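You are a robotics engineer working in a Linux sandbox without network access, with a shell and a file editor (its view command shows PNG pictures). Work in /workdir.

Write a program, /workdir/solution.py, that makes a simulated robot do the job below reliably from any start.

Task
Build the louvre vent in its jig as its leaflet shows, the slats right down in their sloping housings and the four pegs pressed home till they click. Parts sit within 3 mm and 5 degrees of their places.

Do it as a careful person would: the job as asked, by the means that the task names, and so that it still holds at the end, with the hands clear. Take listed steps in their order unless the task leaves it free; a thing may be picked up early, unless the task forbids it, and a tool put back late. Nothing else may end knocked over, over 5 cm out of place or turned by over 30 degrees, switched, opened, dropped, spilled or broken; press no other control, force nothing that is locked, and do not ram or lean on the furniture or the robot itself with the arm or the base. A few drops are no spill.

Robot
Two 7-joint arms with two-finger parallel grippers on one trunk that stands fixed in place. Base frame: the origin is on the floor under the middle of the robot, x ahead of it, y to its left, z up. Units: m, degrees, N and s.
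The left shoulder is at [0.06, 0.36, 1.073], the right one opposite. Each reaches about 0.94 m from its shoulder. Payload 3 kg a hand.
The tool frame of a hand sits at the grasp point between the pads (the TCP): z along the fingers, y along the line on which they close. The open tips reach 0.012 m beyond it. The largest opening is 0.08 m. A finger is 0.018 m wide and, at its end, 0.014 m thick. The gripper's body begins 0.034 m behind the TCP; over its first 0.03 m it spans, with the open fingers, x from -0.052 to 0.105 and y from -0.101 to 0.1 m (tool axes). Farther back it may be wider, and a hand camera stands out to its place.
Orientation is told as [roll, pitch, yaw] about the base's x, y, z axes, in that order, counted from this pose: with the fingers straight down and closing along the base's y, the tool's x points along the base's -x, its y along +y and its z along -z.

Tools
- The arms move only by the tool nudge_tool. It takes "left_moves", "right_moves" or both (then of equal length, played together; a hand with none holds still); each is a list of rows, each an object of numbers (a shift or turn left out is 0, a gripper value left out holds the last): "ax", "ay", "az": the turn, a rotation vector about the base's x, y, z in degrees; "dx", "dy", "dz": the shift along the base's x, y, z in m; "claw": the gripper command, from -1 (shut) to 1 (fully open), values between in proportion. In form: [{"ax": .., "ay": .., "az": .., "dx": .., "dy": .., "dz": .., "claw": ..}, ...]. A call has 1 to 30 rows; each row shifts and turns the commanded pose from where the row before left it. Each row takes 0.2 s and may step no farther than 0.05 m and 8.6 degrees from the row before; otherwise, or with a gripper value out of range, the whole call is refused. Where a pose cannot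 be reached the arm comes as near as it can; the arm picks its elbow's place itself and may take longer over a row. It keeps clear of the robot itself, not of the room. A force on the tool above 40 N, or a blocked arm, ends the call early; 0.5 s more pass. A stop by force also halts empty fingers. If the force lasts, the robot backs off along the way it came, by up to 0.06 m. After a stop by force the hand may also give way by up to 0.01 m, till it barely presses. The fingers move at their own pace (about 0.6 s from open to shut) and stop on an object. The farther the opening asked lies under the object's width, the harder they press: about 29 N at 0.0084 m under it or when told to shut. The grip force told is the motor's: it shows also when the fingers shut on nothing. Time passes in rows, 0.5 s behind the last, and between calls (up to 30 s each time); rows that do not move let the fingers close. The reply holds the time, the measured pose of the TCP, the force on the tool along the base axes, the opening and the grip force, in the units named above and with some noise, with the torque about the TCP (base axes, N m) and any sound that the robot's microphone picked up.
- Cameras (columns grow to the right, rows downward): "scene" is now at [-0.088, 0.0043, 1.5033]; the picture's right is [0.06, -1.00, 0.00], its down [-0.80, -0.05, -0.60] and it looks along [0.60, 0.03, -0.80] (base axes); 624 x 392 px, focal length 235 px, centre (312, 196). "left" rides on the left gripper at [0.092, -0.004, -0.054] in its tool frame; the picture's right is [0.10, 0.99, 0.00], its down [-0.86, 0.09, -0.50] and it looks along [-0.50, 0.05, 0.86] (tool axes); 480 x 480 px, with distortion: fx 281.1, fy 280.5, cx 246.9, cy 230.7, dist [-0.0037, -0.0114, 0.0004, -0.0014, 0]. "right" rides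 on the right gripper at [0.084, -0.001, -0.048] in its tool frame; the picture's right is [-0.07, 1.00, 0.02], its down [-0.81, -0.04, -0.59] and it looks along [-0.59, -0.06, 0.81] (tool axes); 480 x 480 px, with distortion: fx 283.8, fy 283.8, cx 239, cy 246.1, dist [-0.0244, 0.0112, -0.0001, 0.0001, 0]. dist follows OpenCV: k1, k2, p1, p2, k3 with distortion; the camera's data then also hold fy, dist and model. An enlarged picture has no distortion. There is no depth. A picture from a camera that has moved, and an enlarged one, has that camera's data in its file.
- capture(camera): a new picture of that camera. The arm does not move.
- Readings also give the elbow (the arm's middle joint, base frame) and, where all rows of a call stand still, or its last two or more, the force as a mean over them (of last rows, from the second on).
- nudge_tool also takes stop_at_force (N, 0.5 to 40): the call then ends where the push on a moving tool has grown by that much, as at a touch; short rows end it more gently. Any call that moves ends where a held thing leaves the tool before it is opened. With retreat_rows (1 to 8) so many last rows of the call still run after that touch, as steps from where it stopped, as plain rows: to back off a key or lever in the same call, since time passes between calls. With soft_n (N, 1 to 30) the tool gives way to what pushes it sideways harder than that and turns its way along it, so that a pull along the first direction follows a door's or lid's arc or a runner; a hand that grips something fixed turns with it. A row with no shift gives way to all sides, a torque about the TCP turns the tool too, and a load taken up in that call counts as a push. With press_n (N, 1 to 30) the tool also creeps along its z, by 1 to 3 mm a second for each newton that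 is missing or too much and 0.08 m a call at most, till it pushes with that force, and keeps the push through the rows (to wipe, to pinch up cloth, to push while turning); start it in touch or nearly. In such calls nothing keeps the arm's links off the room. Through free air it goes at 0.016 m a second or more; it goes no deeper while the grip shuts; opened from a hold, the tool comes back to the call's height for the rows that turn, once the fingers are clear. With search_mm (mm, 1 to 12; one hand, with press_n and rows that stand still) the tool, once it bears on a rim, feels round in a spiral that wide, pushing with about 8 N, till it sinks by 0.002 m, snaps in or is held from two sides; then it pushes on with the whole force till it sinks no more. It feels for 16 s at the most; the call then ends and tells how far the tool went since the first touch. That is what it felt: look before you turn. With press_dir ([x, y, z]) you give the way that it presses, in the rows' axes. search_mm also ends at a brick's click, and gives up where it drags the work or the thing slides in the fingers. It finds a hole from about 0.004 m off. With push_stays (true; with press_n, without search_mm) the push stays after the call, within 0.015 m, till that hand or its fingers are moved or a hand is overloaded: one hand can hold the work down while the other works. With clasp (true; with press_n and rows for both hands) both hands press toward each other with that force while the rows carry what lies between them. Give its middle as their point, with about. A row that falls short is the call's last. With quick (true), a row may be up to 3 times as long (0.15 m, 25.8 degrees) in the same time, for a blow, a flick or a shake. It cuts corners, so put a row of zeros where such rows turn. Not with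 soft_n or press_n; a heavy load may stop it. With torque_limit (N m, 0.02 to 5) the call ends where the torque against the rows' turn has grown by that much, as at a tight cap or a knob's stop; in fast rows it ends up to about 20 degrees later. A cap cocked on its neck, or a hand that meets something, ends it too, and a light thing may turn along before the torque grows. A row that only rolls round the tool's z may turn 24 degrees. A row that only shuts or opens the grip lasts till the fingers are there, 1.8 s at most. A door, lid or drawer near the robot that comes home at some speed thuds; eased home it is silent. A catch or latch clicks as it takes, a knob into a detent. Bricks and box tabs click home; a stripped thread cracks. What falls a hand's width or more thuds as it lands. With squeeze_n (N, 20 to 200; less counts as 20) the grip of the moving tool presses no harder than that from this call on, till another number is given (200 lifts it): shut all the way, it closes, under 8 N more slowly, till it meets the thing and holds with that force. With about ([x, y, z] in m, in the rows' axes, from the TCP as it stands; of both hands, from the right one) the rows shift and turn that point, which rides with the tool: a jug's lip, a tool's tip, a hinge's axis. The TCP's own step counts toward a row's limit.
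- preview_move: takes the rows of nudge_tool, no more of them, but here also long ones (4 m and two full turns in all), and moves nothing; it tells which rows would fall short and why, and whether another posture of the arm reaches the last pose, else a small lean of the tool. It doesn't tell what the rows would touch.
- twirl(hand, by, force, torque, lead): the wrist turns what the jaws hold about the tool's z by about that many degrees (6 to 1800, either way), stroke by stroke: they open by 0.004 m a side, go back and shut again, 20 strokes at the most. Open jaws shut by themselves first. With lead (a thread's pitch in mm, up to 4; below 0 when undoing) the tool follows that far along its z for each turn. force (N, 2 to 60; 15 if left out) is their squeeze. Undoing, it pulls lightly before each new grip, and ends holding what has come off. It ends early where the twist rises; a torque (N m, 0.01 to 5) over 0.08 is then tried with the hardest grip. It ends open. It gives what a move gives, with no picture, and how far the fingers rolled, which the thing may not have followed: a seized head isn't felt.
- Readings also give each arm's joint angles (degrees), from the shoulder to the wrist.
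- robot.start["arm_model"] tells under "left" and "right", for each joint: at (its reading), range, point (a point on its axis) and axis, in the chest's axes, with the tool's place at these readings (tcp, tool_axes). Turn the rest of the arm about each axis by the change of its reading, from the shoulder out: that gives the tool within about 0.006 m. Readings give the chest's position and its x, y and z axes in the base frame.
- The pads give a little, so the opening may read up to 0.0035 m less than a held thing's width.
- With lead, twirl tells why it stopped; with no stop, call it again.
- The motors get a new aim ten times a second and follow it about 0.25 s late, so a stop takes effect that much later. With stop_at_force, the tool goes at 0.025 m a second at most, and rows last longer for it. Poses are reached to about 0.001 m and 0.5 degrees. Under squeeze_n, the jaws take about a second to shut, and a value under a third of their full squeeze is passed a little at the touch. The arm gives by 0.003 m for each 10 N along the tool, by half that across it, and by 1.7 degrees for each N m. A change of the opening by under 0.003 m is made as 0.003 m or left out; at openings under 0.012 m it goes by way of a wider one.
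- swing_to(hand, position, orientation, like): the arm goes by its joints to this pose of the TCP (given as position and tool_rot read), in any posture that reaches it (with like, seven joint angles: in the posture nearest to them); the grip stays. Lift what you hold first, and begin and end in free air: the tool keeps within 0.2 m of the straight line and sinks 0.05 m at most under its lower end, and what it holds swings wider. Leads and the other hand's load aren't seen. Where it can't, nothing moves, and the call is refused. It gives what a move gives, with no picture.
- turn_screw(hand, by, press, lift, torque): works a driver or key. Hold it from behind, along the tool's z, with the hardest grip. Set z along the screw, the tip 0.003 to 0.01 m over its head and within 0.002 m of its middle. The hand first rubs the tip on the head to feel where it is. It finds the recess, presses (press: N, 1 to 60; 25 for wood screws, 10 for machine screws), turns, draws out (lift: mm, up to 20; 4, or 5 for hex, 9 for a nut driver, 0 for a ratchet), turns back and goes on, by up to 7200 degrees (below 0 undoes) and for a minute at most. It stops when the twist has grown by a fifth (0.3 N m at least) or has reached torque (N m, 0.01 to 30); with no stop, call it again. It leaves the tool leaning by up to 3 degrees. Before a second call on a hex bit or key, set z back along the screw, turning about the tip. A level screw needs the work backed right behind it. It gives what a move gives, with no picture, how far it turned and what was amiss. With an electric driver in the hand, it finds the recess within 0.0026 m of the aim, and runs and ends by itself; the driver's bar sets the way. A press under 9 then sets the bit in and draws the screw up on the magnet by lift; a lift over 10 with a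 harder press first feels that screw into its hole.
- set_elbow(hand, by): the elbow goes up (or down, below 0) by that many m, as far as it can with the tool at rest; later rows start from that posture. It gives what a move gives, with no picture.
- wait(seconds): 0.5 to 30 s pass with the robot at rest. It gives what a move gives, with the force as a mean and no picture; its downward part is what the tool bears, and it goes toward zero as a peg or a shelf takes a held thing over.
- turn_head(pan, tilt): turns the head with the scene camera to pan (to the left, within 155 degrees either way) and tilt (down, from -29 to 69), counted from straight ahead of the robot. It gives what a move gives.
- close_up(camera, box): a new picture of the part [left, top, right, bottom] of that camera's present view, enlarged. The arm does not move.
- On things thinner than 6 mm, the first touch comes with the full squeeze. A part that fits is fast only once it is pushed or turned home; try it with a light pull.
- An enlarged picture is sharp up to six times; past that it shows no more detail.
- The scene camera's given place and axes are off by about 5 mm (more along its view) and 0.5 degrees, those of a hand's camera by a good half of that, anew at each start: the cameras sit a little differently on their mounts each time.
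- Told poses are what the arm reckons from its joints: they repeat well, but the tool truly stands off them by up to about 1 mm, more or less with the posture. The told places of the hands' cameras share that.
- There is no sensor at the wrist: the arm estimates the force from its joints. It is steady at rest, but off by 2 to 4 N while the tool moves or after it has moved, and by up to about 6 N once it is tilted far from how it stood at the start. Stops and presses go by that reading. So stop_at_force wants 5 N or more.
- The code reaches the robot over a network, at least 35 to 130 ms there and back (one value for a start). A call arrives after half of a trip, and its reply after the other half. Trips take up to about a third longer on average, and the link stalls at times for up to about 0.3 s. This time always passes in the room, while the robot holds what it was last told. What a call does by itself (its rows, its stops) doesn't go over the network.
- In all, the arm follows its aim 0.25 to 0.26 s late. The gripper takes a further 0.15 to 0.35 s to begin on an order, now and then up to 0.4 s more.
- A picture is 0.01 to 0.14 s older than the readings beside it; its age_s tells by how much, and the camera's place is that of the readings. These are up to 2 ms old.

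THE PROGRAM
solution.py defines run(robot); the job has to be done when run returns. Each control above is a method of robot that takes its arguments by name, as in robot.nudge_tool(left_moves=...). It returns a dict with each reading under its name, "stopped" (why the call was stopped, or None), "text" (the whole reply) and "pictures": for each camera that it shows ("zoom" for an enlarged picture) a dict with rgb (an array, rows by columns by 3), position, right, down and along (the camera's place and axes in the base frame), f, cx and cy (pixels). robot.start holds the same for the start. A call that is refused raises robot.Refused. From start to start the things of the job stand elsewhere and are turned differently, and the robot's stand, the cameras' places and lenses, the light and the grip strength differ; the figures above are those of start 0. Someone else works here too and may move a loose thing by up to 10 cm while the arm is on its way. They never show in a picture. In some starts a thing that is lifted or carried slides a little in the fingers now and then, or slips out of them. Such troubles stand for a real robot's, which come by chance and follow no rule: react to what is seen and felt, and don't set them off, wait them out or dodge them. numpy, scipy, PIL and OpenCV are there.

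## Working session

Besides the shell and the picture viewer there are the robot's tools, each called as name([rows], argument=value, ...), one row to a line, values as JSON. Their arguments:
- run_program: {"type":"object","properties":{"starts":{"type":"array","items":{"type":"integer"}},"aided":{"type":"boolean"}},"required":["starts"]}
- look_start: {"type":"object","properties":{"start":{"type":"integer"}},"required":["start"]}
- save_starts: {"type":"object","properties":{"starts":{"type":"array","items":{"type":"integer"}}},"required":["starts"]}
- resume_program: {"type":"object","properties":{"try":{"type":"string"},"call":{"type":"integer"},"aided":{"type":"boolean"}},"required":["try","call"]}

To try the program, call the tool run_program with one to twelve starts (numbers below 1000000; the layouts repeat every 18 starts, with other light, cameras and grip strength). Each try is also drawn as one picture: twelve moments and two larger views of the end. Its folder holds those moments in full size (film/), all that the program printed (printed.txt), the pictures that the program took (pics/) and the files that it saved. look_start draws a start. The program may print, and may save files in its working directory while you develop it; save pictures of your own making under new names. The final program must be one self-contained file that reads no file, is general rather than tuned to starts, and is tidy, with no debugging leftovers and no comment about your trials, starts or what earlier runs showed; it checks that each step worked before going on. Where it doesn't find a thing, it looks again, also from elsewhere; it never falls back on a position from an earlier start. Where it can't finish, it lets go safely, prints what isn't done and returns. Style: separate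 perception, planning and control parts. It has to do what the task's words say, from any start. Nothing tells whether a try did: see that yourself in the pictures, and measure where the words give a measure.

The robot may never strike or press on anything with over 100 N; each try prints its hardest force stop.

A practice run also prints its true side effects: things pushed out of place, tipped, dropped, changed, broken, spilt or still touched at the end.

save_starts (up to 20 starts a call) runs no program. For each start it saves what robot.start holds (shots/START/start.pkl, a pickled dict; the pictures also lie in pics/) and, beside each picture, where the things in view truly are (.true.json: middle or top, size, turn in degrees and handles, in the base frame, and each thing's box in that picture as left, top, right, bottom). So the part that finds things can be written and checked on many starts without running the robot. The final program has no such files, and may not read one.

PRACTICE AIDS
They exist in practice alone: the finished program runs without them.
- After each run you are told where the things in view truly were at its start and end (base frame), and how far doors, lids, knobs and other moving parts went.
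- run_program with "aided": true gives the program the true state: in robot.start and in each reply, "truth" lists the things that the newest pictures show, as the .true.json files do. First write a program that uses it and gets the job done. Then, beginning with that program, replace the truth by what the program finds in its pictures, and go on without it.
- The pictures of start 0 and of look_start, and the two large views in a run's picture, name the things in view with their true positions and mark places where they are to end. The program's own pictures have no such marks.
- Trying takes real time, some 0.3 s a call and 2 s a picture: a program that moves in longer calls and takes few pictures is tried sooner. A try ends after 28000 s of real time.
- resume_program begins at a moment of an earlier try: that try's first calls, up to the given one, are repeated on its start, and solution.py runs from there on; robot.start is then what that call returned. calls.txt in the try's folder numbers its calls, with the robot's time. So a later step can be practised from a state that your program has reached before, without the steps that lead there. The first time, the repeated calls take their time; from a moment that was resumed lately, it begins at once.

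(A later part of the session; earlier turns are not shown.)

```bash
cd /workdir; cat dev/src/e_planning.py | head -360
```

```text
@dataclass(eq=False)
class Grip:
    """The tool's pose in a part's frame. Only a firm grip will do for bringing the part into its seat."""
    pose: np.ndarray
    width: float
    cost: float = 0.0
    firm: bool = True
    askew: 'Grip' = None        # how the fingers come down, if the part isn't square to them till they shut

    @property
    def approach(self):
        return self.askew or self

    def centred(self, held):
        """A part's pose in the tool frame, once the pads have squared it up between them."""
        closing, middle = (held @ self.pose)[:3, 1], (held @ self.pose)[:3, 3]
        return twist(np.r_[0, 0, 0, np.cross(closing, Y)]) @ shift(-Y * middle[1]) @ held


@dataclass(eq=False)
class Landing:
    """Where a part is brought: into a seat, `rise` short of its end; to a free spot; or behind a peg, to rake it."""
    pose: np.ndarray
    way: np.ndarray
    cost: float = 0.0
    rise: float = 0.0
    seat: Seat = None
    exit: np.ndarray = None     # how the hand gets clear before it rises, where a finger is under the part
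    raked: Thing = None
    stroke: np.ndarray = None

    @property
    def hover(self):
        """How far before the end of its way the part is first held."""
        return max(self.seat.depth + 25 * MM, 50 * MM) if self.seat else HOVER


@dataclass(eq=False)
class Move:
    """One part taken from where it is to a landing, with the arm's postures over both places."""
    cost: float
    arm: 'Arm'
    thing: Thing
    grip: Grip
    landing: Landing
    over_part: np.ndarray
    over_landing: np.ndarray
    track: np.ndarray = None    # shifts along the bench, if the part is swept there and not carried


HOVER = 0.07            # over a part, for the last look at it
PRESS_HOVER = 0.045     # before a part that is to be pressed home
EASE = 4.5 * MM         # the least opening over a part's width
WIDE = 0.08
PITCHES = (-16, 0, 12, 20, 28, 38)


def cheapest(moves):
    return min(filter(None, moves), key=lambda move: move.cost, default=None)


def downward(closing, pitch):
    """A tool that points down and closes along this line; a pitch above zero lifts its camera."""
    x = unit(np.cross(closing, -Z))
    return frame(np.column_stack([x, closing, np.cross(x, closing)])) @ turn(Y, pitch)


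def low_point(tool):
    """The middle of that part of the fingertips which comes nearest to the bench, in the tool frame."""
    return np.array([-9 * MM * np.clip(2 * tool[2, 0], -1, 1), 0, TIP])


def grips_at(thing, closing, spot, depth, width, pitches, cost, firm, skew=None, span=None):
    """Grips with the fingertips `depth` below a spot. Turned by `skew`, the fingers straddle `span`."""
    grips, upward = [], unit(Z - closing * closing[2])
    for flip, pitch in itertools.product((1, -1), pitches):
        square = downward(closing * flip, pitch)
        tool = square if skew is None else skew @ square
        under = np.abs(upward @ tool[:3, :3]) @ (9 * MM, width / 2, TIP - 3 * MM)
        pads = inverse(thing.pose) @ shift(spot + upward * (under - depth))
        held, first = (pads @ turned @ shift(-3 * MM * Z) for turned in (square, tool))
        lean = (pitch / (90 if thing.shape.name == 'peg' and firm else 35)) ** 2
        grips.append(Grip(held, width, cost + lean, firm, None if skew is None else Grip(first, span)))
    return grips


def pinch(peg, tool, spot):
    """The grip of fingers that come down to the bench astride a lying peg, turned like `tool`; None if they'd miss.

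    As they shut they turn the peg square to them, unless they have it between its ends.
    """
    u, axis, middle = peg.shape.unit, peg.pose[:3, 2], peg.pose[:3, 3]
    surface, spine = apply(peg.pose, peg.shape.points), middle + np.outer(np.arange(-24, 25, 2) * u, axis)
    pose, span = shift(spot) @ tool @ shift(-low_point(tool)), 14 * u
    for _ in range(2):
        under = np.abs(tool[2, :3]) @ (9 * MM, (span + EASE) / 2 + 14 * MM, TIP)
        pose[2, 3] = middle[2] - 5.9 * u + 0.6 * MM + under
        x, y, z = apply(inverse(pose), surface).T
        between = y[(np.abs(x) < 10.5 * MM) & (z < TIP + MM)]
        if not len(between):
            return None
        pose, span = pose @ shift(Y * (between.min() + between.max()) / 2), np.ptp(between)
    x, _, z = apply(inverse(pose), spine).T
    gripped = np.flatnonzero((np.abs(x) < 8 * MM) & (z < TIP - MM))
    if len(gripped) < 3:
        return None
    skew = np.degrees(np.arcsin(np.clip(axis @ tool[:3, 1], -1, 1)))
    approach = Grip(inverse(peg.pose) @ pose, np.ceil(span / (2 * MM)) * 2 * MM)
    if len(gripped) == len(spine):
        return Grip(approach.pose, 50 * u, 1 + ((90 - abs(skew)) / 10) ** 2, False, approach)
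    if abs(skew) > 48 or (abs(skew) > 35 and gripped[0] == 0):
        return None
    pivot = spine[gripped].mean(0)
    square = shift(pivot) @ turn(unit(np.cross(axis, tool[:3, 1])), skew) @ shift(-pivot) @ pose
    width = (14 if gripped[-1] > 17 else 8) * u
    return Grip(inverse(peg.pose) @ square, width, (skew / 28) ** 2 + 6 / len(gripped), False, approach)


def peg_grips(peg, effort):
    """A peg is taken by its head; where it lies cramped or far out, with any pinch that gets it."""
    u, axes, middle = peg.shape.unit, peg.pose[:3, :3].T, peg.pose[:3, 3]
    head = middle + axes[2] * 17.5 * u
    if abs(axes[2, 2]) > 0.7:
        top, width = (head, 14 * u) if axes[2, 2] > 0 else (2 * middle - head, 8 * u)
        for degrees in range(0, 180, 15):
            yield from grips_at(peg, turn(Z, degrees)[:3, 1] @ axes, top, 5 * u, width, (-20, 0, 20, 40), 0, True)
        return
    across, depth = unit(np.cross(axes[2], Z)), 7.6 * u - 1.3 * MM
    for over in (0, 4):
        yield from grips_at(peg, across, head + axes[2] * over * MM, depth, 14 * u, (-15, 0, 15, 30, 42), over / 4, True)
    turns = ([()], [range(0, 360, 15), PITCHES, (-6, 0, 6)],
             [range(0, 360, 5), (-8, 4, 12, 16, 20, 24, 28, 33, 38, 45), (-10, -5, 0, 5, 10)])[effort]
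    for yaw, pitch, roll in itertools.product(*turns):
        tool = turn(Z, yaw) @ turn(np.cross(across, Z), roll) @ downward(across, pitch)
        spots = [axes[2] * place * u for place in (22, 16, 6, -4, -12, -18)]
        if 75 <= yaw % 180 <= 105:
            spots = [across * aside * MM for aside in (-6, -3, 0, 3, 6)]
        for grip in filter(None, (pinch(peg, tool, middle + spot) for spot in spots)):
            grip.cost += (pitch / 45) ** 2 + abs(roll) / 10
            yield grip


def bar_grips(bar, effort):
    """A stile, rail or slat is taken by its sides; where it stands cramped, also with the hand leaning over."""
    shape, axes, middle = bar.shape, bar.pose[:3, :3].T, bar.pose[:3, 3]
    along, half = axes[shape.half.argmax()], shape.half.max()
    thick = shape.half.sum() - half - shape.half[bar.across]
    places = [(k * 11 * shape.unit, abs(k) <= 4) for k in range(-5, 6)]
    if 'stile' not in shape.name or bar.fallen:
        places += [(end * (half + over * MM), False) for end in (1, -1) for over in (-6, 0, 4)]
    ways = [(depth, 0, 0.4 * rank) for rank, depth in enumerate({'slat': (15, 11), 'rail': (18, 10)}.get(shape.name, [20]))]
    ways += [(10, roll, 1.5 + abs(roll) / 6) for roll in (-13, -7, 7, 13, -19, -3, 3, 19)[:4 * effort]]
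    for (offset, firm), (depth, roll, cost) in itertools.product(places, ways):
        spot, width = middle + along * offset, 2 * shape.half[bar.across]
        if abs(offset) > half - 0.01 and bar.across == 2:
            spot, width = spot + axes[2] * shape.solid.poses[0, 2, 3], 2 * shape.solid.halves[0, 2]
        yield from grips_at(bar, axes[bar.across], spot, min(depth * MM - thick, thick - 1.3 * MM), width,
                            (-24, -12, 0, 12, 24, 36), cost + (offset / 0.05) ** 2, firm,
                            turn(along, roll) if roll else None, width + abs(roll) / 5 * MM)


def grips_for(thing, effort=0):
    """Ways to take a part as it lies; with an effort of 1 or 2, more and more awkward ones as well."""
    return list((peg_grips if thing.shape.name == 'peg' else bar_grips)(thing, effort))


def touches_behind(thing, direction, hand, level):
    """Ways to set the shut fingertips just behind a part, to push it this way."""
    across, behind = np.cross(Z, direction), thing.pose[:3, 3] - direction * (thing.shape.half.max() + 0.03)
    tools, costs = [], []
    for degrees, pitch in itertools.product(range(0, 360, 15), (*PITCHES, 44)):
        tool = turn(Z, degrees) @ downward(across, pitch)
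        tool = shift(behind) @ tool @ shift(-low_point(tool))
        tool[2, 3] = level + 1.3 * MM + np.abs(tool[2, :3]) @ (9 * MM, 0, TIP)
        breadth = np.abs(across @ tool[:3, :2]) @ (9 * MM - abs(pitch) / 6 * MM, 14 * MM) - 2 * MM
        for aside in np.linspace(-1, 1, 7) if breadth > 0 else ():
            tools.append(shift(across * aside * breadth) @ tool)
            costs.append((pitch / 40) ** 2 + 2 * aside ** 2 + 3 * abs(np.sin(np.radians(2 * degrees))))
    tools = np.array(tools)
    for _ in range(6):
        gaps = hand.gaps(tools, thing.solid)
        tools[:, :3, 3] += np.outer(gaps - 1.5 * MM, direction)
    return [Grip(inverse(thing.pose) @ tool, 0.0, cost, False)
            for tool, cost, gap in zip(tools, costs, gaps) if 0 < gap < 5 * MM]


def track_for(thing, direction, obstacles):
    """The shifts of a part that is swept this way; it gives way sideways to what it brushes, and stops at the rest."""
    swerves = np.outer((0, 1, -1, 2, -2, 3, -3, 4, -4), np.cross(Z, direction)) * (5 if thing.fallen else 1) * MM
    raised, track = shift(Z * 1.5 * MM) @ thing.pose, [np.zeros(3)]
    least = min(thing.shape.core.gaps(raised, obstacles)[0] - 0.5 * MM, MM)
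    for _ in range(11 if thing.fallen else 7):
        onward = track[-1] + direction * 0.012 + swerves
        free = thing.shape.core.gaps(shifted(raised, onward), obstacles) > least
        if not free.any():
            break
        track.append(onward[free.argmax()])
    return np.array(track)


class Raking:
    """Foresees how a lying peg gives way to the tip of another one, which is drawn along the bench."""

    STEP, STEPS, RADIUS, RANGE = 2 * MM, 36, 3.6 * MM, 140

    def __init__(self, peg, jig, obstacles, shoulders):
        self.peg, u = peg, peg.shape.unit
        axis = unit(peg.pose[:3, 2] * (1, 1, 0))
        self.ground = shift(peg.pose[:3, 3] + (axis * 6 - Z * 5.9) * u) @ turn(Z, heading(axis))
        side = np.r_[-25 + 1j, -24 + 2.7j, np.arange(-22, 11, 2) + 4j, np.arange(11, 24, 2) + 7j, 25 + np.arange(1, 6, 2) * 1j]
        self.outline, self.spine = (np.r_[side, side.conj()] - 6) * u, np.array([-24, -10, 4, 14]) * u
        span = np.arange(-self.RANGE, self.RANGE + 1) * MM
        points = apply(self.ground, np.stack(np.meshgrid(span, span, 4 * MM, indexing='ij'), -1)[:, :, 0])
        self.room = obstacles.near(self.ground[:3, 3], 0.14).distance_to(points)
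        self.slope = np.exp(1j * np.arctan2(*np.gradient(self.room)[::-1]))
        reach = np.linalg.norm((points[:, :, None] - shoulders)[..., :2], axis=-1).min(-1)
        inside = apply(inverse(jig), points)[..., 1] - FRONT
        self.trouble = np.maximum(0, reach - 0.74) + 2 * np.maximum(0, 0.035 - self.room) + 5 * np.maximum(0, 0.05 - inside)

    def at(self, field, spots):
        """A map's values at spots of the bench, which are complex numbers counted from the peg's centre of weight."""
        return field[tuple(np.clip(np.rint(v / MM).astype(int) + self.RANGE, 0, 2 * self.RANGE) for v in (spots.real, spots.imag))]

    def follow(self, starts, directions, friction, rolling):
        """For each step (rows) of each stroke: how awkwardly the peg then lies. It is infinite once the stroke jams."""
        centre, axis, troubles = np.zeros_like(starts), np.ones_like(starts), []
        for step in range(1, self.STEPS + 1):
            tip = starts + directions * step * self.STEP
            for by_tip in (True, False) * 3 + (True,):
                points = centre[:, None] + axis[:, None] * self.outline
                gaps = np.abs(points - tip[:, None]) - self.RADIUS if by_tip else self.at(self.room, points) + MM
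                point, depth = points[np.arange(len(points)), gaps.argmin(1)], np.maximum(0, -gaps.min(1))
                normal = np.exp(1j * np.angle(point - tip)) if by_tip else self.at(self.slope, point)
                force = normal * np.exp(1j * by_tip * np.clip(np.angle(directions / normal), -friction, friction))
                lever, apex = point - centre, -axis * 0.06
                slide = (lever.conj() * force).imag / 0.017 ** 2
                roll = ((lever - apex).conj() * force).imag / 0.06 ** 2 * rolling
                motion, spin = force - 1j * roll * apex, slide + roll
                amount = depth / np.maximum(0.3, ((motion + 1j * spin * lever) / normal).real)
                centre, axis = centre + amount * motion, axis * np.exp(1j * amount * spin)
            jammed = (depth > 0.7 * MM) | (self.at(self.room, tip) < self.RADIUS + 1.5 * MM)
            troubles.append(np.where(jammed, np.inf, self.at(self.trouble, centre[:, None] + axis[:, None] * self.spine).mean(1)))
        return np.where(np.logical_or.accumulate(np.isinf(troubles)), np.inf, troubles)

    def strokes(self):
        """Strokes that help whether the peg slides or rolls, best first: (gain, start, shift)."""
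        spots = np.add.outer(np.arange(-42, 30, 2), np.arange(-16, 17, 2) * 1j).ravel() * MM
        gaps = np.abs(spots[:, None] - self.outline).min(1) - self.RADIUS
        spots = spots[(gaps > 3 * MM) & (gaps < 5 * MM) & (np.abs(spots - 0.012) > 0.007)]
        starts, directions = (v.ravel() for v in np.meshgrid(spots, np.exp(1j * np.radians(np.arange(0, 360, 10)))))
        troubles = np.mean([self.follow(starts + 1j * directions * aside * MM, directions, *model) for aside, *model
                            in ((0.8, 0.5, 0), (-0.8, 0.5, 3), (-0.8, 0.3, 0), (0.8, 0.3, 3))], axis=0)
        gains = self.at(self.trouble, self.spine + 0j).mean() - troubles - np.arange(self.STEPS)[:, None] * self.STEP / 10
        for i in np.argsort(-gains.max(0)):
            start, stroke = starts[i], directions[i] * (gains[:, i].argmax() + 1) * self.STEP
            if gains[:, i].max() > 4 * MM:
                yield (gains[:, i].max(), apply(self.ground, (start.real, start.imag, 1.5 * MM)),
                       self.ground[:3, :2] @ (stroke.real, stroke.imag))

    def landings(self, obstacles):
        """For each stroke, the poses in which the raking peg can begin it: upright, or leaning a little."""
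        shape = self.peg.shape
        leans = [(0, X)] + [(18, turn(Z, degrees)[:3, 1]) for degrees in (135, 180, 225)]
        stances = np.array([turn(axis, lean) @ turn(Z, degrees) @ shift(Z * shape.half[2])
                            for lean, axis in leans for degrees in range(0, 360, 20)])
        for gain, start, stroke in self.strokes():
            poses = shift(start) @ stances
            gaps = np.min([shape.core.gaps(shift(step) @ poses, obstacles, 4 * MM)
                           for step in (Z * 0.02, *np.linspace(0, stroke, 5))], axis=0)
            landings = [Landing(pose, Z, 20 * (1 - pose[2, 2]) - 500 * gap - 200 * gain, raked=self.peg, stroke=stroke)
                        for pose, gap in zip(poses, gaps) if gap > MM]
            if landings:
                yield landings


def landings_in(seat, jig):
    """Ways to leave a part in its seat. Where the hand has no room, the part goes the last of the way by itself."""
    ways = {'slat': [(0, rise) for rise in (3, 8, 13, 18, 23)], 'peg': [(0, 18), (0, 24)],
            'rail': [(0, 0), (0, 5), (0, 9), (0, 13), (0, 16), (1.5, 16), (3, 16), (4, 17), (6, 17)]}
    landings = []
    for lean, rise in ways.get(seat.shape.name, [(0, 0)]):
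        pivot = seat.pose[:3, 3] + (Z * 20 - seat.open_side * 11) * seat.shape.unit
        leaning = shift(pivot) @ turn(np.cross(seat.open_side, Z), lean) @ shift(-pivot)
        pose = jig @ leaning @ shift(seat.way * rise * seat.shape.unit) @ seat.pose
        landings += [Landing(pose @ twin, jig[:3, :3] @ seat.way, rise / 25 + (lean / 3.3) ** 2,
                             rise * seat.shape.unit, seat)
                     for twin in seat.twins()]
    return landings


class Planner:
    """Chooses arms, grips, postures and paths. It moves nothing."""

    def __init__(self, bench, arms):
        self.bench, self.arms, self.rakes_left = bench, arms, 8

    def other(self, arm):
        return self.arms[1 - self.arms.index(arm)]

    def tall(self, arm):
        """What the arm's links can meet: the tall things, and the other arm in its parking place."""
        other = self.other(arm)
        poses, centres, radii = other.kinematics.forward(other.parking)
        links = Boxes(shifted(np.eye(4), centres[0]), np.outer(radii, (0.85, 0.85, 0.85)))
        return self.bench.tall() + links + Boxes(poses[0] @ shift((0.03, 0, -0.06)), (0.09, 0.1, 0.075))

    def link_gaps(self, arm, joints, tall):
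        _, centres, radii = arm.kinematics.forward(joints)
        over_floor = centres[..., 2] - self.bench.jig.pose[2, 3] + 0.12
        laden = BENCH.moved(shift(Z * 0.05) @ self.bench.jig.pose)
        return (np.minimum((tall + laden).distance_to(centres), over_floor) - radii).min(1)

    def postures(self, arm, poses, like=None):
        """The best posture for each tool pose, and its cost (infinite where there is none)."""
        costs, best = np.full(len(poses), np.inf), np.zeros((len(poses), 7))
        index, joints = arm.kinematics.solutions(poses, 5 if len(poses) > 5 else 1.5)
        strain = arm.kinematics.strain(joints) + (0 if like is None else (((joints - like) / 25) ** 2).sum(1))
        order = np.lexsort((strain, index))
        index, joints, strain, tall = index[order], joints[order], strain[order], self.tall(arm)
        rank = np.arange(len(index)) - np.searchsorted(index, index)
        for batch in (rank == 0, (rank % 2 == 1) & (rank < 40)):
            tried = np.flatnonzero(batch & (strain < costs[index]) & ((strain < 9) | (like is not None)))
            gaps = self.link_gaps(arm, joints[tried], tall)
            total = strain[tried] + np.where(gaps > 0.008, 2 * np.maximum(0, 1 - gaps / 0.05) ** 2, np.inf)
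            np.minimum.at(costs, index[tried], total)
            winners = tried[total == costs[index[tried]]]
            best[index[winners]] = joints[winners]
        return costs, best

    def hand_gaps(self, hand, poses, way, obstacles):
        """The hand's least gap to the obstacles as it comes to each pose against `way`; below zero it can't."""
        lowest = (hand.corners().reshape(-1, 3) @ poses[:, 2, :3].T).min(0) + poses[:, 2, 3]
        jig = self.bench.jig.pose
        gaps = np.where(lowest > jig[2, 3] - 2 * MM, 6 * MM, -1.0)
        beyond = (inverse(jig) @ poses)[:, 1, 3] < FRONT
        if beyond.any():
            gaps[beyond] = np.maximum(gaps[beyond], hand.gaps(poses[beyond], BENCH.moved(jig), 0.012) - 6 * MM)
        for back in (0, 0.012, 0.026, 0.045, 0.07):
            free = np.flatnonzero(gaps > -MM)
            if len(free):
                moved = shift(way * back) @ poses[free]
                gaps[free] = np.minimum(gaps[free], hand.gaps(moved, obstacles, 6 * MM))
        return gaps + MM

    def access(self, arm, poses, openings, way, obstacles):
        """The cost of bringing the hand to each pose, and the posture there."""
        costs, joints = np.full(len(poses), np.inf), np.zeros((len(poses), 7))
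        gaps, openings = np.zeros(len(poses)), np.broadcast_to(openings, len(poses))
        for opening in np.unique(openings):
            same = openings == opening
            gaps[same] = self.hand_gaps(arm.hand(opening), poses[same], way, obstacles)
        free = gaps > 0
        if free.any():
            costs[free], joints[free] = self.postures(arm, poses[free])
        for miss in arm.misses:
            apart = np.linalg.norm(((poses - miss) * (1, 1, 1, 40))[:, :3], axis=(1, 2))
            costs += 3 * np.maximum(0, 1 - apart)
        return costs + 4 * (1 - gaps / (7 * MM)) ** 2, joints

    def grip_costs(self, arm, grips, places, way, obstacles):
```

```bash
cd /workdir; cat dev/src/e_planning.py | tail -n +361
```

```text
        """`access` for every place of a part (rows) with every grip (columns)."""
        poses = (np.reshape(places, (-1, 1, 4, 4)) @ np.reshape([g.pose for g in grips], (-1, 4, 4))).reshape(-1, 4, 4)
        openings = np.tile([g.width + EASE for g in grips], len(places))
        costs, joints = self.access(arm, poses, openings, way, obstacles.near(places[0][:3, 3], 0.24))
        return costs.reshape(len(places), len(grips)), joints.reshape(len(places), len(grips), 7)

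    def backed_off(self, arm, joints, vector):
        """The nearest posture with the tool shifted, or None."""
        costs, found = self.postures(arm, shift(vector) @ arm.kinematics.forward(joints)[0], joints)
        return found[0] if np.isfinite(costs[0]) and np.abs(found[0] - joints).max() < 45 else None

    def takings_with(self, grips, thing, obstacles, keep=50):
        """For each arm, the best of these grips with which it can take the part: (arm, grips, costs, postures)."""
        result = []
        for arm in self.arms:
            (costs,), (joints,) = self.grip_costs(arm, [g.approach for g in grips], [thing.pose], thing.way, obstacles)
            costs = costs + [g.cost for g in grips] + (0 if arm.at_work else 0.3) + arm.handicap
            chosen = [i for rank, i in enumerate(np.argsort(costs))
                      if np.isfinite(costs[i]) and (rank < keep or arm.can_guide(thing.shape, grips[i]))][:170]
            if chosen:
                result.append((arm, [grips[i] for i in chosen], costs[chosen], joints[chosen]))
        return result

    def takings(self, thing, obstacles, most=2):
        """`takings_with` the plain grips or, where none of them is easy, with the awkward ones too."""
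        for effort, enough in enumerate((3, 9, np.inf)[:most + 1]):
            result = self.takings_with(grips_for(thing, effort), thing, obstacles)
            if any(costs[0] < enough for _, _, costs, _ in result):
                break
        return result

    def landing_costs(self, arm, shape, grips, landings, obstacles):
        """`grip_costs` for landings that differ only in the part's pose."""
        first, poses = landings[0], np.array([landing.pose for landing in landings])
        costs, joints = self.grip_costs(arm, grips, poses, first.way, obstacles)
        for share in (0.3, 0.65, 1) if first.raked and np.isfinite(costs).any() else ():
            costs = np.maximum(costs, self.grip_costs(arm, grips, shift(first.stroke * share) @ poses, Z, obstacles)[0])
        if first.seat:
            costs[:, [not arm.can_guide(shape, grip) for grip in grips]] = np.inf
        return costs + [[landing.cost] for landing in landings], joints

    def best_move(self, thing, takings, landings, obstacles):
        """The cheapest move of a part to one of the landings, which all come in the same way; or None."""
        best, way = None, landings[0].way
        for arm, grips, take_costs, take_joints in takings:
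            costs, joints = self.landing_costs(arm, thing.shape, grips, landings, obstacles)
            swings = np.abs(joints - take_joints)
            costs += take_costs + swings.max(2) / 400 + (swings[..., :3].max(2) / 130) ** 4
            for flat in np.argsort(costs, axis=None)[:8]:
                row, column = divmod(flat, len(grips))
                if costs[row, column] >= (best.cost if best else np.inf):
                    break
                landing = landings[row]
                over_part = self.backed_off(arm, take_joints[column], thing.way * HOVER)
                over_landing = self.backed_off(arm, joints[row, column], way * (landing.hover - landing.rise))
                if over_part is not None and over_landing is not None:
                    best = Move(costs[row, column], arm, thing, grips[column], landing, over_part, over_landing)
        return best

    def free_spots(self, thing, obstacles):
        """Groups of poses in which the part can be put down, a group for each spot, roomy and near ones first."""
        shape, jig, groups = thing.shape, self.bench.jig.pose, []
        rest = max(shape.rests[-1:] + shape.odd_rests * thing.fallen, key=lambda rest: rest[2, :3] @ thing.pose[2, :3])
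        spots = np.array(list(itertools.product(np.arange(-0.28, 0.27, 0.02), np.arange(-0.19, 0.08, 0.02))))
        if shape.name == 'peg':
            spots = spots[(spots[:, 0] > -0.25) & (spots[:, 1] > -0.18)]
        poses = jig @ planar(np.array([(x, y, k * np.pi / 4) for x, y in spots for k in range(8)])) @ rest
        gaps = shape.solid.gaps(poses, obstacles + thing.solid, 0.04)
        room = (gaps * (gaps > 0.014) * self.bench.bears(shape, poses)).reshape(-1, 8) / 0.04
        away = np.linalg.norm(poses[::8, :3, 3] - thing.pose[:3, 3], axis=1)
        merit = np.where(room.any(1), room.max(1) + room.mean(1) - 2 * away, -np.inf)
        while len(groups) < 10 and np.isfinite(merit.max()):
            best = merit.argmax()
            groups.append(poses.reshape(-1, 8, 4, 4)[best, room[best] > 0])
            merit[np.linalg.norm(spots - spots[best], axis=1) < 0.05] = -np.inf
        return groups

    def move_to_right(self, thing, obstacles):
        """A move that gives a fallen bar a quarter turn: held by one end, it is set down over the bench's edge."""
        shape, jig = thing.shape, self.bench.jig.pose
        length = shape.half.argmax()
        rests = shape.odd_rests[:2] if thing.pose[2, 2] < -0.7 else shape.rests[-1:]
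        if shape.name == 'slat':
            rests = rests + [rests[0] @ turn(X, 180)]
        places = [(x, FRONT + shape.half[length] - overhang, (k + (length == 0) / 2) * np.pi)
                  for x in np.arange(-0.26, 0.2, 0.04) for overhang in (0.038, 0.05) for k in (0, 1)]
        poses = np.concatenate([jig @ planar(np.array(places)) @ rest for rest in rests])
        landings = [Landing(pose, Z, 0.02 / gap, exit=jig[:3, 1] * -0.05)
                    for pose, gap in zip(poses, shape.solid.gaps(poses, obstacles)) if gap > 6 * MM]
        grips = [grip for grip in grips_for(thing) if abs(grip.pose[length, 3]) > 0.8 * shape.half[length]]
        takings = self.takings_with(grips, thing, obstacles, len(grips))
        return self.best_move(thing, takings, landings, obstacles) if landings else None

    def move_for_new_grip(self, thing, takings, landings, obstacles):
        """The cheapest move to a free spot from which the part can then be guided to one of the landings; or None."""
        groups = self.free_spots(thing, obstacles)
        if not groups or not takings:
            return None
        onward = []
        for arm in self.arms:
            grips = [grip for grip in grips_for(Thing(thing.shape, groups[0][0])) if arm.can_guide(thing.shape, grip)]
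            costs = self.landing_costs(arm, thing.shape, grips, landings, obstacles)[0].min(0) + [g.cost for g in grips]
            chosen = np.argsort(costs)[:8]
            onward.append((arm, [grips[i] for i in chosen], costs[chosen]))
        takings, moves = [(arm, *(column[:16] for column in rest)) for arm, *rest in takings], []
        for poses in groups if any(np.isfinite(costs[0]) for *_, costs in onward) else ():
            later = 1 + np.min([(self.grip_costs(arm, chosen, poses, Z, obstacles)[0] + costs).min(1)
                                for arm, chosen, costs in onward], axis=0)
            move = self.best_move(thing, takings, [Landing(pose, Z, cost) for pose, cost in zip(poses, later)], obstacles)
            moves += [move] if move else []
            if len(moves) == 4:
                break
        return cheapest(moves)

    def is_clear(self, seat, without):
        """Whether no loose part lies in the way into the seat."""
        path = self.bench.jig.pose @ shifted(seat.pose, np.outer(np.arange(6) * 0.01, seat.way))
        loose = sum((thing.solid for thing in self.bench.loose if thing not in without), Boxes())
        return seat.shape.solid.gaps(path, loose).min() > 3.5 * MM

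    def move_toward(self, seats, ignored=()):
        """The best next move for one of the seats, as if the ignored things weren't there; or None."""
        moves, tried = [], []
        for thing in self.bench.loose:
            fitting = [seat for seat in seats if seat.shape is thing.shape and self.is_clear(seat, [thing, *ignored])]
            if fitting and thing not in ignored:
                obstacles = self.bench.obstacles([thing, *ignored])
                if thing.fallen:
                    moves.append(self.move_to_right(thing, obstacles))
                    continue
                landings = landings_in(fitting[0], self.bench.jig.pose)
                tried.append((thing, self.takings(thing, obstacles), landings, obstacles))
                moves.append(self.best_move(*tried[-1]))
        if not any(move and move.cost < 7 for move in moves):
            moves += [self.move_for_new_grip(*case) for case in tried]
        return cheapest(moves)

    def move_on(self, move, held, seat=None):
        """A move for a part as it is held now: into the seat or, without one, to a free spot; or None."""
        takings = [(move.arm, [Grip(inverse(held), move.grip.width)], np.zeros(1), move.arm.joints[None])]
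        if not seat:
            return self.move_aside(move.thing, takings)
        return self.best_move(move.thing, takings, landings_in(seat, self.bench.jig.pose), self.bench.obstacles())

    def move_aside(self, thing, takings=None):
        """The cheapest move of a part to a free spot; or None."""
        obstacles = self.bench.obstacles([thing])
        takings = self.takings(thing, obstacles) if takings is None else takings
        moves = [self.best_move(thing, takings, [Landing(pose, Z) for pose in poses], obstacles)
                 for poses in self.free_spots(thing, obstacles)[:6]]
        return cheapest(moves)

    def hardship(self, thing, obstacles):
        """What it costs to take a part or, if it can't be taken, a figure that grows with its distance."""
        away = min(np.linalg.norm(thing.pose[:3, 3] - arm.kinematics.shoulder) for arm in self.arms)
        return min((costs[0] for _, _, costs, _ in self.takings(thing, obstacles, 1)), default=20 + 200 * away)

    def sweep(self, thing):
        """A move without a grip: the fingertips slide the part along the bench to a better place. Or None."""
        obstacles, level, options = self.bench.obstacles([thing]), thing.shape.core.moved(thing.pose).bottom(), []
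        along, worthwhile = thing.pose[:3, thing.shape.half.argmax()], self.hardship(thing, obstacles) - 3
        for degrees in range(0, 360, 30 if thing.pose[2, 2] < 0.7 else 180) if abs(along[2]) < 0.3 else ():
            direction = unit(apply(turn(Z, degrees), along) * (1, 1, 0))
            track, sweeps = track_for(thing, direction, obstacles), {}
            path = shifted(thing.pose, track)
            path = path[:1 + np.cumprod(self.bench.bears(thing.shape, path, 0.02)[1:]).sum()]
            for arm in self.arms if len(path) > 2 else ():
                touches = touches_behind(thing, direction, arm.hand(0), level)
                costs, joints = self.grip_costs(arm, touches, path[:1], Z, obstacles)
                costs = costs[0] + [touch.cost + 3 * (1 - abs(direction @ along)) for touch in touches]
                chosen = [i for i in np.argsort(costs)[:60] if np.isfinite(costs[i])]
                onward = np.maximum.accumulate(self.grip_costs(arm, [touches[i] for i in chosen], path, Z, obstacles)[0])
                for k, totals in enumerate(costs[chosen] + onward - onward[0]) if chosen else ():
                    best = chosen[totals.argmin()]
                    over = self.backed_off(arm, joints[0, best], Z * HOVER)
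                    if k > 1 and over is not None and np.isfinite(totals.min()):
                        move = Move(totals.min(), arm, thing, touches[best], Landing(path[k], Z), over, over, track[1:k + 1])
                        sweeps[k] = cheapest([move, sweeps.get(k)])
            for k in sorted(sweeps)[::-3]:
                later = self.hardship(Thing(thing.shape, path[k]), obstacles)
                sweeps[k].cost += later
                options += [sweeps[k]] if later < worthwhile else []
        return cheapest(options)

    def rake(self, peg, others):
        """A move that rakes one of the other pegs nearer with this one, if none of them is easy to take; or None."""
        bench, shoulders = self.bench, np.array([arm.kinematics.shoulder for arm in self.arms])
        if not self.rakes_left or any(self.hardship(other, bench.obstacles([peg, other])) < 7 for other in others):
            return None
        for other in (other for other in others if abs(other.pose[2, 2]) < 0.3):
            obstacles = bench.obstacles([peg])
            around = bench.obstacles([peg, other])
            choices = list(itertools.islice(Raking(other, bench.jig.pose, around + peg.solid, shoulders).landings(around), 90))
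            choices = choices[:10] + choices[10::4]
            takings = self.takings_with(grips_for(peg), peg, obstacles)
            move = cheapest(itertools.islice(filter(None, (self.best_move(peg, takings, landings, obstacles)
                                                           for landings in choices)), 6))
            for landings in choices:
                move = move or self.move_for_new_grip(peg, takings, landings, obstacles)
            if move:
                self.rakes_left -= 1
                return move
        return None

    def make_room(self, seats, bound):
        """A move that clears another part off, if the seats can then be served for less than `bound`; or None."""
        wanted = self.bench.parts_for(seats)
        places = [t.pose for t in wanted] + [self.bench.jig.pose @ seat.pose for seat in seats]
        for thing in sorted(self.bench.loose, key=lambda t: min(distance(t.pose, place) for place in places))[:8]:
            then = thing not in wanted and self.move_toward(seats, [thing])
            aside = then and then.cost < bound and (self.move_aside(thing) or self.sweep(thing))
            if aside:
                return aside
        return None

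    def next_move(self, seats):
        """A move toward one of the seats or, where there is no good one, a move that makes way for it; or None."""
        move = self.move_toward(seats)
        if not move:
            wanted = self.bench.parts_for(seats)
            return (self.make_room(seats, np.inf) or cheapest(self.move_aside(t) for t in wanted if t.fallen)
                    or cheapest(map(self.sweep, wanted)))
        if move.thing.shape.name != 'peg':
            return move.cost > 10 and self.make_room(seats, move.cost - 3) or move
        if move.landing.seat:
            return self.rake(move.thing, [t for t in self.bench.parts_for(seats) if t is not move.thing]) or move
        return cheapest([move, move.cost > 12 and self.sweep(move.thing)])

    def opening_for(self, arm, pose, width, way, obstacles):
        """The widest useful opening for which the fingers have room at this pose."""
        gaps = {extra: self.hand_gaps(arm.hand(width + extra), pose[None], way, obstacles)[0]
                for extra in (14 * MM, 10 * MM, 7 * MM, EASE)}
        return width + next(extra for extra, gap in gaps.items() if gap >= min(gaps[EASE], 3 * MM) - 0.1 * MM)

    def pressing(self, seat):
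        """Where shut fingertips press a part home: (arm, tool pose when it is home, posture before the press)."""
        home, way = self.bench.jig.pose @ seat.pose, self.bench.jig.pose[:3, :3] @ seat.way
        top = home @ shift(Z * seat.shape.half[2]) @ turn(X, 180)
        leans = [(0, X)] + [(degrees, axis) for degrees in (-12, 12) for axis in (X, Y)]
        cases = list(itertools.product(range(0, 360, 15 if seat.shape.name == 'peg' else 90), leans))
        poses = np.array([top @ turn(Z, about) @ turn(axis, lean) @ shift(-Z * TIP) for about, (lean, axis) in cases])
        options = []
        for arm in self.arms:
            costs, joints = self.access(arm, poses, 0.0, way, self.bench.obstacles([seat.thing]))
            costs += [abs(lean) / 6 + (0 if arm.at_work else 2) + arm.handicap for _, (lean, _) in cases]
            options += [(costs[i], arm, poses[i], joints[i]) for i in np.argsort(costs)[:4] if np.isfinite(costs[i])]
        for _, arm, pose, joints in sorted(options, key=lambda option: option[0]):
            before = self.backed_off(arm, joints, way * PRESS_HOVER)
            if before is not None:
                return arm, pose, before
        raise Setback(f'no hand can press the {seat.name}')

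    def viewpoint(self, arm, target, reach, headings=range(0, 360, 30), pitches=(0, 15, 30), without=()):
        """The easiest posture that aims the hand's camera at a point from `reach` away: (cost, posture)."""
        poses = []
        for degrees, pitch in itertools.product(headings, pitches):
            tool = downward((self.bench.jig.pose @ turn(Z, degrees))[:3, 1], pitch)
            poses.append(shift(target - apply(tool @ arm.camera, Z * reach)) @ tool)
        costs, joints = self.access(arm, np.array(poses), WIDE, Z * 0, self.bench.obstacles().grown(0.02))
        cover, lifted = self.bench.cover(without), np.array([target + Z * 2 * MM])
        costs += [6 * cover.hide(lifted, (pose @ arm.camera)[:3, 3])[0] for pose in poses]
        return costs.min() + arm.handicap, joints[costs.argmin()]

    def parking(self, arm):
        """A posture high up at the arm's own side, out of the head camera's view, with a free way to the work."""
        side, tall = np.sign(arm.kinematics.shoulder[1]), self.bench.tall()
        places = np.array([(x, side * y, 1.24) for y in np.arange(0.08, 0.39, 0.05) for x in (0.4, 0.46, 0.52)])
        costs, joints = self.access(arm, shifted(downward(Y, 0), places), WIDE, Z * 0, tall.grown(0.04))
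        _, (at_work,) = self.postures(arm, shifted(downward(Y, 0), [self.bench.jig.pose[:3, 3] + (0, -0.1, 0.2)]))
        costs += [5 * (self.link_gaps(arm, np.linspace(posture, at_work, 15), tall).min() < 0.02) for posture in joints]
        costs -= 12 * np.abs(places[:, 1])
        return joints[costs.argmin()] if np.isfinite(costs.min()) else arm.joints

    def route(self, arm, goal, load, over_bench=False):
        """Postures through which the arm can swing to the goal, or None; `load` is the hand and what it holds."""
        jig, tall = self.bench.jig.pose, self.tall(arm)
        obstacles = self.bench.solids() + self.bench.clutter + BENCH.moved(jig) + tall

        def room(joints):
            poses = arm.kinematics.forward(joints)[0]
            gaps = load.gaps(poses, obstacles, 0.012).min(), self.link_gaps(arm, joints, tall).min(initial=0.015)
            outside = CARRYING_SPACE.moved(jig).distance_to(poses[:, :3, 3]).max() * over_bench
            return poses[:, :3, 3], np.array([*gaps, -outside])

        def free(start, end):
            points, gaps = room(np.linspace(start, end, int(np.abs(end - start).max() / 1.5) + 2))
            stray = np.linalg.norm(points - np.linspace(points[0], points[-1], len(points)), axis=1).max()
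            return (gaps >= margins).all() and stray < 0.17 and points[:, 2].min() > points[[0, -1], 2].min() - 0.04

        start = arm.joints
        ends, margins = room(np.array([start, goal]))
        margins -= np.array((2, 2, 10)) * MM
        if free(start, goal):
            return [goal]
        halfway = (start + goal) / 2
        bulge = ends.mean(0) - arm.kinematics.forward(halfway)[0][0, :3, 3]
        for up, out in ((0.01, 0), (0.01, -0.03), (0.05, 0), (0.03, 0.06), (0.1, 0), (0.08, 0.1), (0.16, 0.04), (0.24, 0.1)):
            away = Z * up - self.bench.jig.pose[:3, 1] * out
            first, last = (self.backed_off(arm, joints, away) for joints in (start, goal))
            middle = self.backed_off(arm, halfway, bulge + away)
            for stops in ([middle], [first], [last], [first, last], [first, middle, last]):
                path = [start, *stops, goal]
                if all(stop is not None for stop in stops) and all(map(free, path, path[1:])):
                    return path[1:]
        return random_path(start, goal, arm.kinematics.limits + (8, -8), free, 600 if over_bench else 3000)


def random_path(start, goal, limits, free, attempts):
    """Grows trees of free swings from both ends till they meet. Returns the postures after the start, or None."""
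    trees, chance = ([[start]], [[goal]]), np.random.default_rng(0)

    def nearest(tree, posture):
        return sorted(tree, key=lambda path: np.linalg.norm((path[-1] - posture) * (3, 3, 3, 3, 2, 2, 1)))

    for attempt in range(attempts):
        grown, other = trees[attempt % 2], trees[1 - attempt % 2]
        stop = start + (goal - start) * chance.random(7) + chance.normal(0, 5 + attempt / 100, 7)
        branch = nearest(grown, stop)[0]
        stop = np.clip(stop + (branch[-1] - stop) * chance.choice((0, 0.5, 0.75)), *limits.T)
        if not (free(stop, stop) and free(branch[-1], stop)):
            continue
        grown.append(branch + [stop])
        ending = next((path for path in nearest(other, stop)[:2] if free(stop, path[-1])), None)
        if ending:
            rest, path = (grown[-1] + ending[::-1])[::-1 if attempt % 2 else 1], []
            while len(rest) > 1:
                rest = rest[next((k for k in range(len(rest) - 1, 1, -1) if free(rest[0], rest[k])), 1):]
                path.append(rest[0])
            return path
    return None
```

```bash
cd /workdir; cat dev/L dev/T dev/RS dev/tail.py; ls; ls runs | tail -12
```

```text
#!/bin/bash
# L start [grep pattern] : newest log of that start
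d=$(ls -d /workdir/runs/*_start$1* | grep -E "start$1(\$|_)" | tail -1); echo $d
grep -E "${2:-.}" $d/log.txt | sed -e 's/\.0\b//g; s/-0\([], ]\)/0\1/g; s/, / /g' | cut -c1-${W:-170}
#!/usr/bin/env python3
# T start word n0 n1 : changes of truth (jig frame, mm) for things whose name has word
import json,sys,glob,pickle,os,numpy as np
d=os.path.dirname(sorted(glob.glob('/workdir/runs/%s/truth.jsonl'%(sys.argv[1] if '_' in sys.argv[1] else '*_start'+sys.argv[1])))[-1]); last=set()
J=np.linalg.inv(pickle.load(open(sorted(glob.glob(d+'/s*.pkl'))[0],'rb'))['jig']); y0=np.degrees(np.arctan2(J[1,0],J[0,0])); o=[]
for l in open(d+'/truth.jsonl'):
    n,t=json.loads(l)
    now={'%s %d %d %d y%d t%d'%(x['name'].split()[-1],*(J@[*x['centre'],1])[:3]*1000,x['yaw']+y0,x.get('tilt',0)) for x in t if sys.argv[2] in x['name']}
    if int(sys.argv[3])<=n<=int(sys.argv[4]) and now-last: o.append('#%d '%n+' & '.join(sorted(now-last)))
    last|=now
print('; '.join(o))
#!/usr/bin/env python3
# RS run n [test.py] : builds solution.py for resume_program at call n (state sNNN.pkl); test.py may define test(b)
import sys,re,pickle,base64,zlib,subprocess,numpy as np
run,n=sys.argv[1],int(sys.argv[2])
st=pickle.load(open('/workdir/shots/%d/start.pkl'%(int(re.search(r'start(\d+)',run).group(1))%18),'rb'))
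st={k:st[k] for k in st if k!='truth'}
for p in st['pictures'].values(): p['rgb']=np.zeros_like(p['rgb'])
s=pickle.load(open('/workdir/runs/%s/s%03d.pkl'%(run,n),'rb'))
if 'start' in s:
    st={**s['start'],'pictures':{k:{**p,'rgb':st['pictures'][k]['rgb']} for k,p in s['start']['pictures'].items()}}
blob=base64.b64encode(zlib.compress(pickle.dumps((st,s))))
open('/tmp/rs.py','w').write('''
def test(b):
    for step in itertools.islice(iter(b.bench.open_step, []), 14): b.work_through(step)
def run(robot):
    import pickle,base64,zlib
    st,s=pickle.loads(zlib.decompress(base64.b64decode(%r)))
    class Proxy:
        start=st
        def __getattr__(self,k): return getattr(robot,k)
    b=Builder(Proxy()); b.rig.readings.update(s['readings']); b.rig.readings.update(robot.start); b.rig.head_mount=s['head']
    for a,(m,p,w,br) in zip(b.arms,s['arms']): a.mount,a.parking,a.at_work,a.bracket=m,p,w,br
    B=b.bench=Bench(s['jig'],s['scale']); sh={x.shape.name:x.shape for x in B.seats}
    B.loose=[Thing(sh[n],p) for n,p in s['loose']]
    for x,p,d in zip(B.seats,s['placed'],s['done']):
        x.thing=None if p is None else Thing(x.shape,p); x.done=d
    for n,(h,p) in s['fix'].items():
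        if n=='leaflet': B.leaflet=Thing(leaflet_shape(h[0]/MM),p)
        elif 'comb' not in n: B.holders.append(Thing(next(x for x in B.holder_shapes if x.name==n.strip()),p))
    if not B.holding('rack'): B.holders+=[Thing(next(x for x in B.holder_shapes if x.name=='rack'),B.jig.pose@shift((.2145-.05*B.scale,.029,0)))]
    B.clutter=Boxes(*s['clutter']); B.relief=s.get('relief',np.nan); b.planner=Planner(B,b.arms); _S['n']=%d; _S['b']=B
    try: test(b)
    except Setback as e: print('Stopped',e)
    finally: _flush()
    print('left',sum(not x.done for x in B.seats))
'''%(blob,n)+(open(sys.argv[3]).read() if len(sys.argv)>3 else ''))
subprocess.run(['/workdir/dev/build.sh','/tmp/rs.py'])
import os
print('call',n-sum(int(m)<n for m in re.findall(r'#(\d+) \w+ was refused',open('/workdir/runs/%s/log.txt'%run).read())) if run<'030' else n)


# ---- development logging
import time as _time
_log = open('log.txt', 'w')
def LOG(*a):
    print(*[np.round(x, 2).tolist() if isinstance(x, (np.ndarray, float)) else x for x in a], file=_log, flush=True)
LOGS = []
def _tw(p):
    return np.r_[p[:3, 3] * 1000, Rotation.from_matrix(p[:3, :3]).as_rotvec(degrees=True)].round(1)
_S = dict(n=0, view=None, sights=[], b=None)
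def _flush():
    v = _S['view']
    if v is None: return
    im = np.clip(v.image, 0, 255).astype(np.uint8)[..., ::-1].copy()
    for k, (name, q, sc) in enumerate(_S['sights']):
        for p in q: cv2.circle(im, tuple((p * 16).astype(int)), 10, [(255, 0, 255), (255, 255, 0), (0, 255, 0), (0, 0, 255)][k % 4], -1, cv2.LINE_AA, 4)
    if im.shape[0] == 480: im = im[::-1, ::-1].copy()
    cv2.putText(im, ' '.join('%s%d' % (n[:3], s * 100) for n, _, s in _S['sights']), (3, im.shape[0] - 6), 0, .45, (0, 255, 255), 1)
    cv2.imwrite('v%03d.jpg' % v.n, im); _S['view'] = None
def _wrap(owner, name):
    def deco(f):
        old = getattr(owner, name) if owner else globals()[name]
        new = lambda *a, **k: f(old, *a, **k)
        setattr(owner, name, new) if owner else globals().__setitem__(name, new)
    return deco
@_wrap(View, '__init__')
def _(old, self, *a, **k):
    old(self, *a, **k); self.n = _S['n']
@_wrap(None, 'locate')
def _(old, view, shape, *a, **k):
    s = old(view, shape, *a, **k)
    if _S['view'] is not view: _flush(); _S['view'] = view; _S['sights'] = []
    if len(s.shown):
        q = view.project(apply(s.pose, shape.points[s.shown])); L = _S['sights']
        same = [x for x in L if np.linalg.norm(x[1].mean(0) - q.mean(0)) < (25 if view.size[0] > 480 else 90) and (x[0] == shape.name or view.size[0] > 480)]
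        if all(x[2] < s.score for x in same) and (s.score > .66 or len(L) < 4):
            _S['sights'] = [x for x in L if not any(x is y for y in same)] + [(shape.name, q, s.score)]
    _S['last'] = s
    return s
@_wrap(Rig, 'call')
def _(old, self, control, **k):
    _S['n'] += 1
    try: r = old(self, control, **k)
    except Setback as e: LOG('   #%d' % _S['n'], str(e)); _S['n'] -= 1; raise
    extra = [l for l in r['text'].split('\n') if l and l.split(':')[0] not in r and control != 'close_up' and 'head pan' not in l]
    if (r['stopped'] and k.get('stop_at_force') not in (6.01, 10.01)) or extra: LOG('   #%d' % _S['n'], control, str(r['stopped']).replace('the force on the tool', 'F')[11:70] if r['stopped'] else '', [e[:90] for e in extra if not e.startswith('stopped')])
    if any(w in r['text'] for w in ('heard',)): LOG('   #%d' % _S['n'], [l[:70] for l in r['text'].split('\n') if any(w in l for w in ('heard',))])
    if r.get('truth'):
        import json
        open('truth.jsonl', 'a').write(json.dumps([_S['n'], r['truth'] + [dict(name='TOOL', poses=[a.pose for a in self.arms], gaps=[a.gap for a in self.arms], joints=[a.joints for a in self.arms])]], default=lambda o: o.tolist()) + '\n')
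    if _S['b'] and control in ('swing_to', 'nudge_tool'):
        a = self.arms[0]; _, c, rad = a.kinematics.forward(a.joints); g = (BENCH_BACK[1:2].moved(_S['b'].jig.pose).distance_to(c) - rad).min()
        if g < .008 and g < _S.get('g', 1) - .002: LOG('   #%d POST' % _S['n'], control, round(g * 1000), 'from', round(_S.get('g', 1) * 1000))
        _S['g'] = g
    if r['stopped'] and ('limit' in r['stopped'] or 'blocked' in r['stopped']): LOG('   #%d HARD' % _S['n'], r['stopped'][:200])
    if control == 'swing_to':
        d = np.abs(np.array(r[k['hand'] + '_joint angles']) - k['like']).max()
        if d > 6: LOG('   #%d swing off' % _S['n'], np.array(k['like']).round(), np.array(r[k['hand'] + '_joint angles']).round())
    return r
@_wrap(None, 'calibrate')
def _(old, views, *a):
    r = old(views, *a); LOG('calibrate', len(views), _tw(r[0]), round(r[1], 4), 'mount', _tw(r[2]), r[3]); return r
@_wrap(Bench, 'take_in')
def _(old, self, view, *a, **k):
    t = _time.time(); old(self, view, *a, **k); _S['b'] = self
    LOG('#%d take_in %.0fs missing' % (_S['n'], _time.time() - t), {s.name: n for s, n in self.missing().items()})
@_wrap(Planner, 'next_move')
def _(old, self, seats, *more):
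    import pickle
    b = self.bench
    pickle.dump(dict(jig=b.jig.pose, scale=b.scale, loose=[(t.shape.name, t.pose) for t in b.loose], placed=[s.thing and s.thing.pose for s in b.seats], done=[s.done for s in b.seats],
                     fix={t.shape.name + ' ' * i: (t.shape.half, t.pose) for i, t in enumerate([b.leaflet] + b.holders)}, clutter=(b.clutter.poses, b.clutter.halves), head=self.arms[0].rig.head_mount, relief=b.relief,
                     start={k: {c: {x: y for x, y in p.items() if x != 'rgb'} for c, p in v.items()} if k == 'pictures' else v for k, v in self.arms[0].rig.robot.start.items()},
                     arms=[(a.mount, a.parking, a.at_work, a.bracket) for a in self.arms], readings={k: v for k, v in self.arms[0].rig.readings.items() if k != 'pictures'}), open('s%03d.pkl' % _S['n'], 'wb'))
    t = _time.time(); m = old(self, seats, *more)
    if m: LOG('#%d PLAN %.0fs' % (_S['n'], _time.time() - t), m.arm.side, m.thing.shape.name, (inverse(b.jig.pose) @ m.thing.pose)[:2, 3], '->', m.landing.seat.name if m.landing.seat else (inverse(b.jig.pose) @ m.landing.pose)[:2, 3],
              'cost', float(m.cost), 'grip', (m.grip.pose[:3, 3] * 1000).round(), 'w%d s%d' % (m.grip.width * 1000, angle(m.grip.pose, m.grip.approach.pose)), 'tilts', [round(float(np.degrees(np.arccos(-(p @ m.grip.pose)[2, 2] * .99999)))) for p in (m.thing.pose, m.landing.pose)], 'rise', round(m.landing.rise * 1000), *(['RAKE', (inverse(b.jig.pose) @ m.landing.raked.pose)[:2, 3] * 1000, m.landing.stroke @ b.jig.pose[:3, :2] * 1000] if m.landing.raked else []))
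    return m
@_wrap(Builder, 'take')
def _(old, self, m):
    p = m.thing.pose
    try: old(self, m)
    finally: LOG(' #%d take' % _S['n'], float(_S['last'].score), _tw(inverse(p) @ m.thing.pose), 'gap', m.arm.gap * 1000)
@_wrap(Builder, 'sight')
def _(old, self, *a, **k):
    LOGS.clear(); h = self.held; d = old(self, *a, **k); m = self.move; ref = m.landing.pose
    LOG(' #%d sight' % _S['n'], LOGS, [round(s[2] * 100) for s in _S['sights'] if s[0] == 'assembly'], *(['slid', _tw(self.held @ inverse(h))] if np.abs(_tw(self.held @ inverse(h))).max() > .45 else []), 'drift', ((d @ ref - ref)[:3, 3] * 1000).round(1), 'at', _tw(inverse(d @ ref) @ m.arm.pose @ self.held), 'F', m.arm.reading('wrist_force').round())
    return d
@_wrap(Builder, 'level')
def _(old, self, d):
    h = self.held; old(self, d); LOG(' #%d level slid' % _S['n'], _tw(self.held @ inverse(h)), 'gap', self.move.arm.gap * 1000)
@_wrap(Builder, 'inspect')
def _(old, self, arm, seat):
    try: r = old(self, arm, seat)
    except Setback: LOG(' #%d inspect failed' % _S['n'], [round(s[2] * 100) for s in _S['sights']]); raise
    LOG(' #%d inspect' % _S['n'], seat.name, [round(s[2] * 100) for s in _S['sights']], 'out', r[0] and r[0] * 1000, _tw(inverse(self.bench.jig.pose @ seat.pose) @ seat.thing.pose)); return r
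@_wrap(None, 'run')
def _(old, robot):
    t = _time.time()
    try: old(robot)
    finally: _flush(); LOG('end %.0fs real' % (_time.time() - t))
__pycache__
dev
mont.py
pics
runs
shots
solution.py
start0
050_start13
051_start108
051_start109
051_start110
051_start112
051_start115
051_start119
051_start120
051_start121
src_029
src_042
src_047
```

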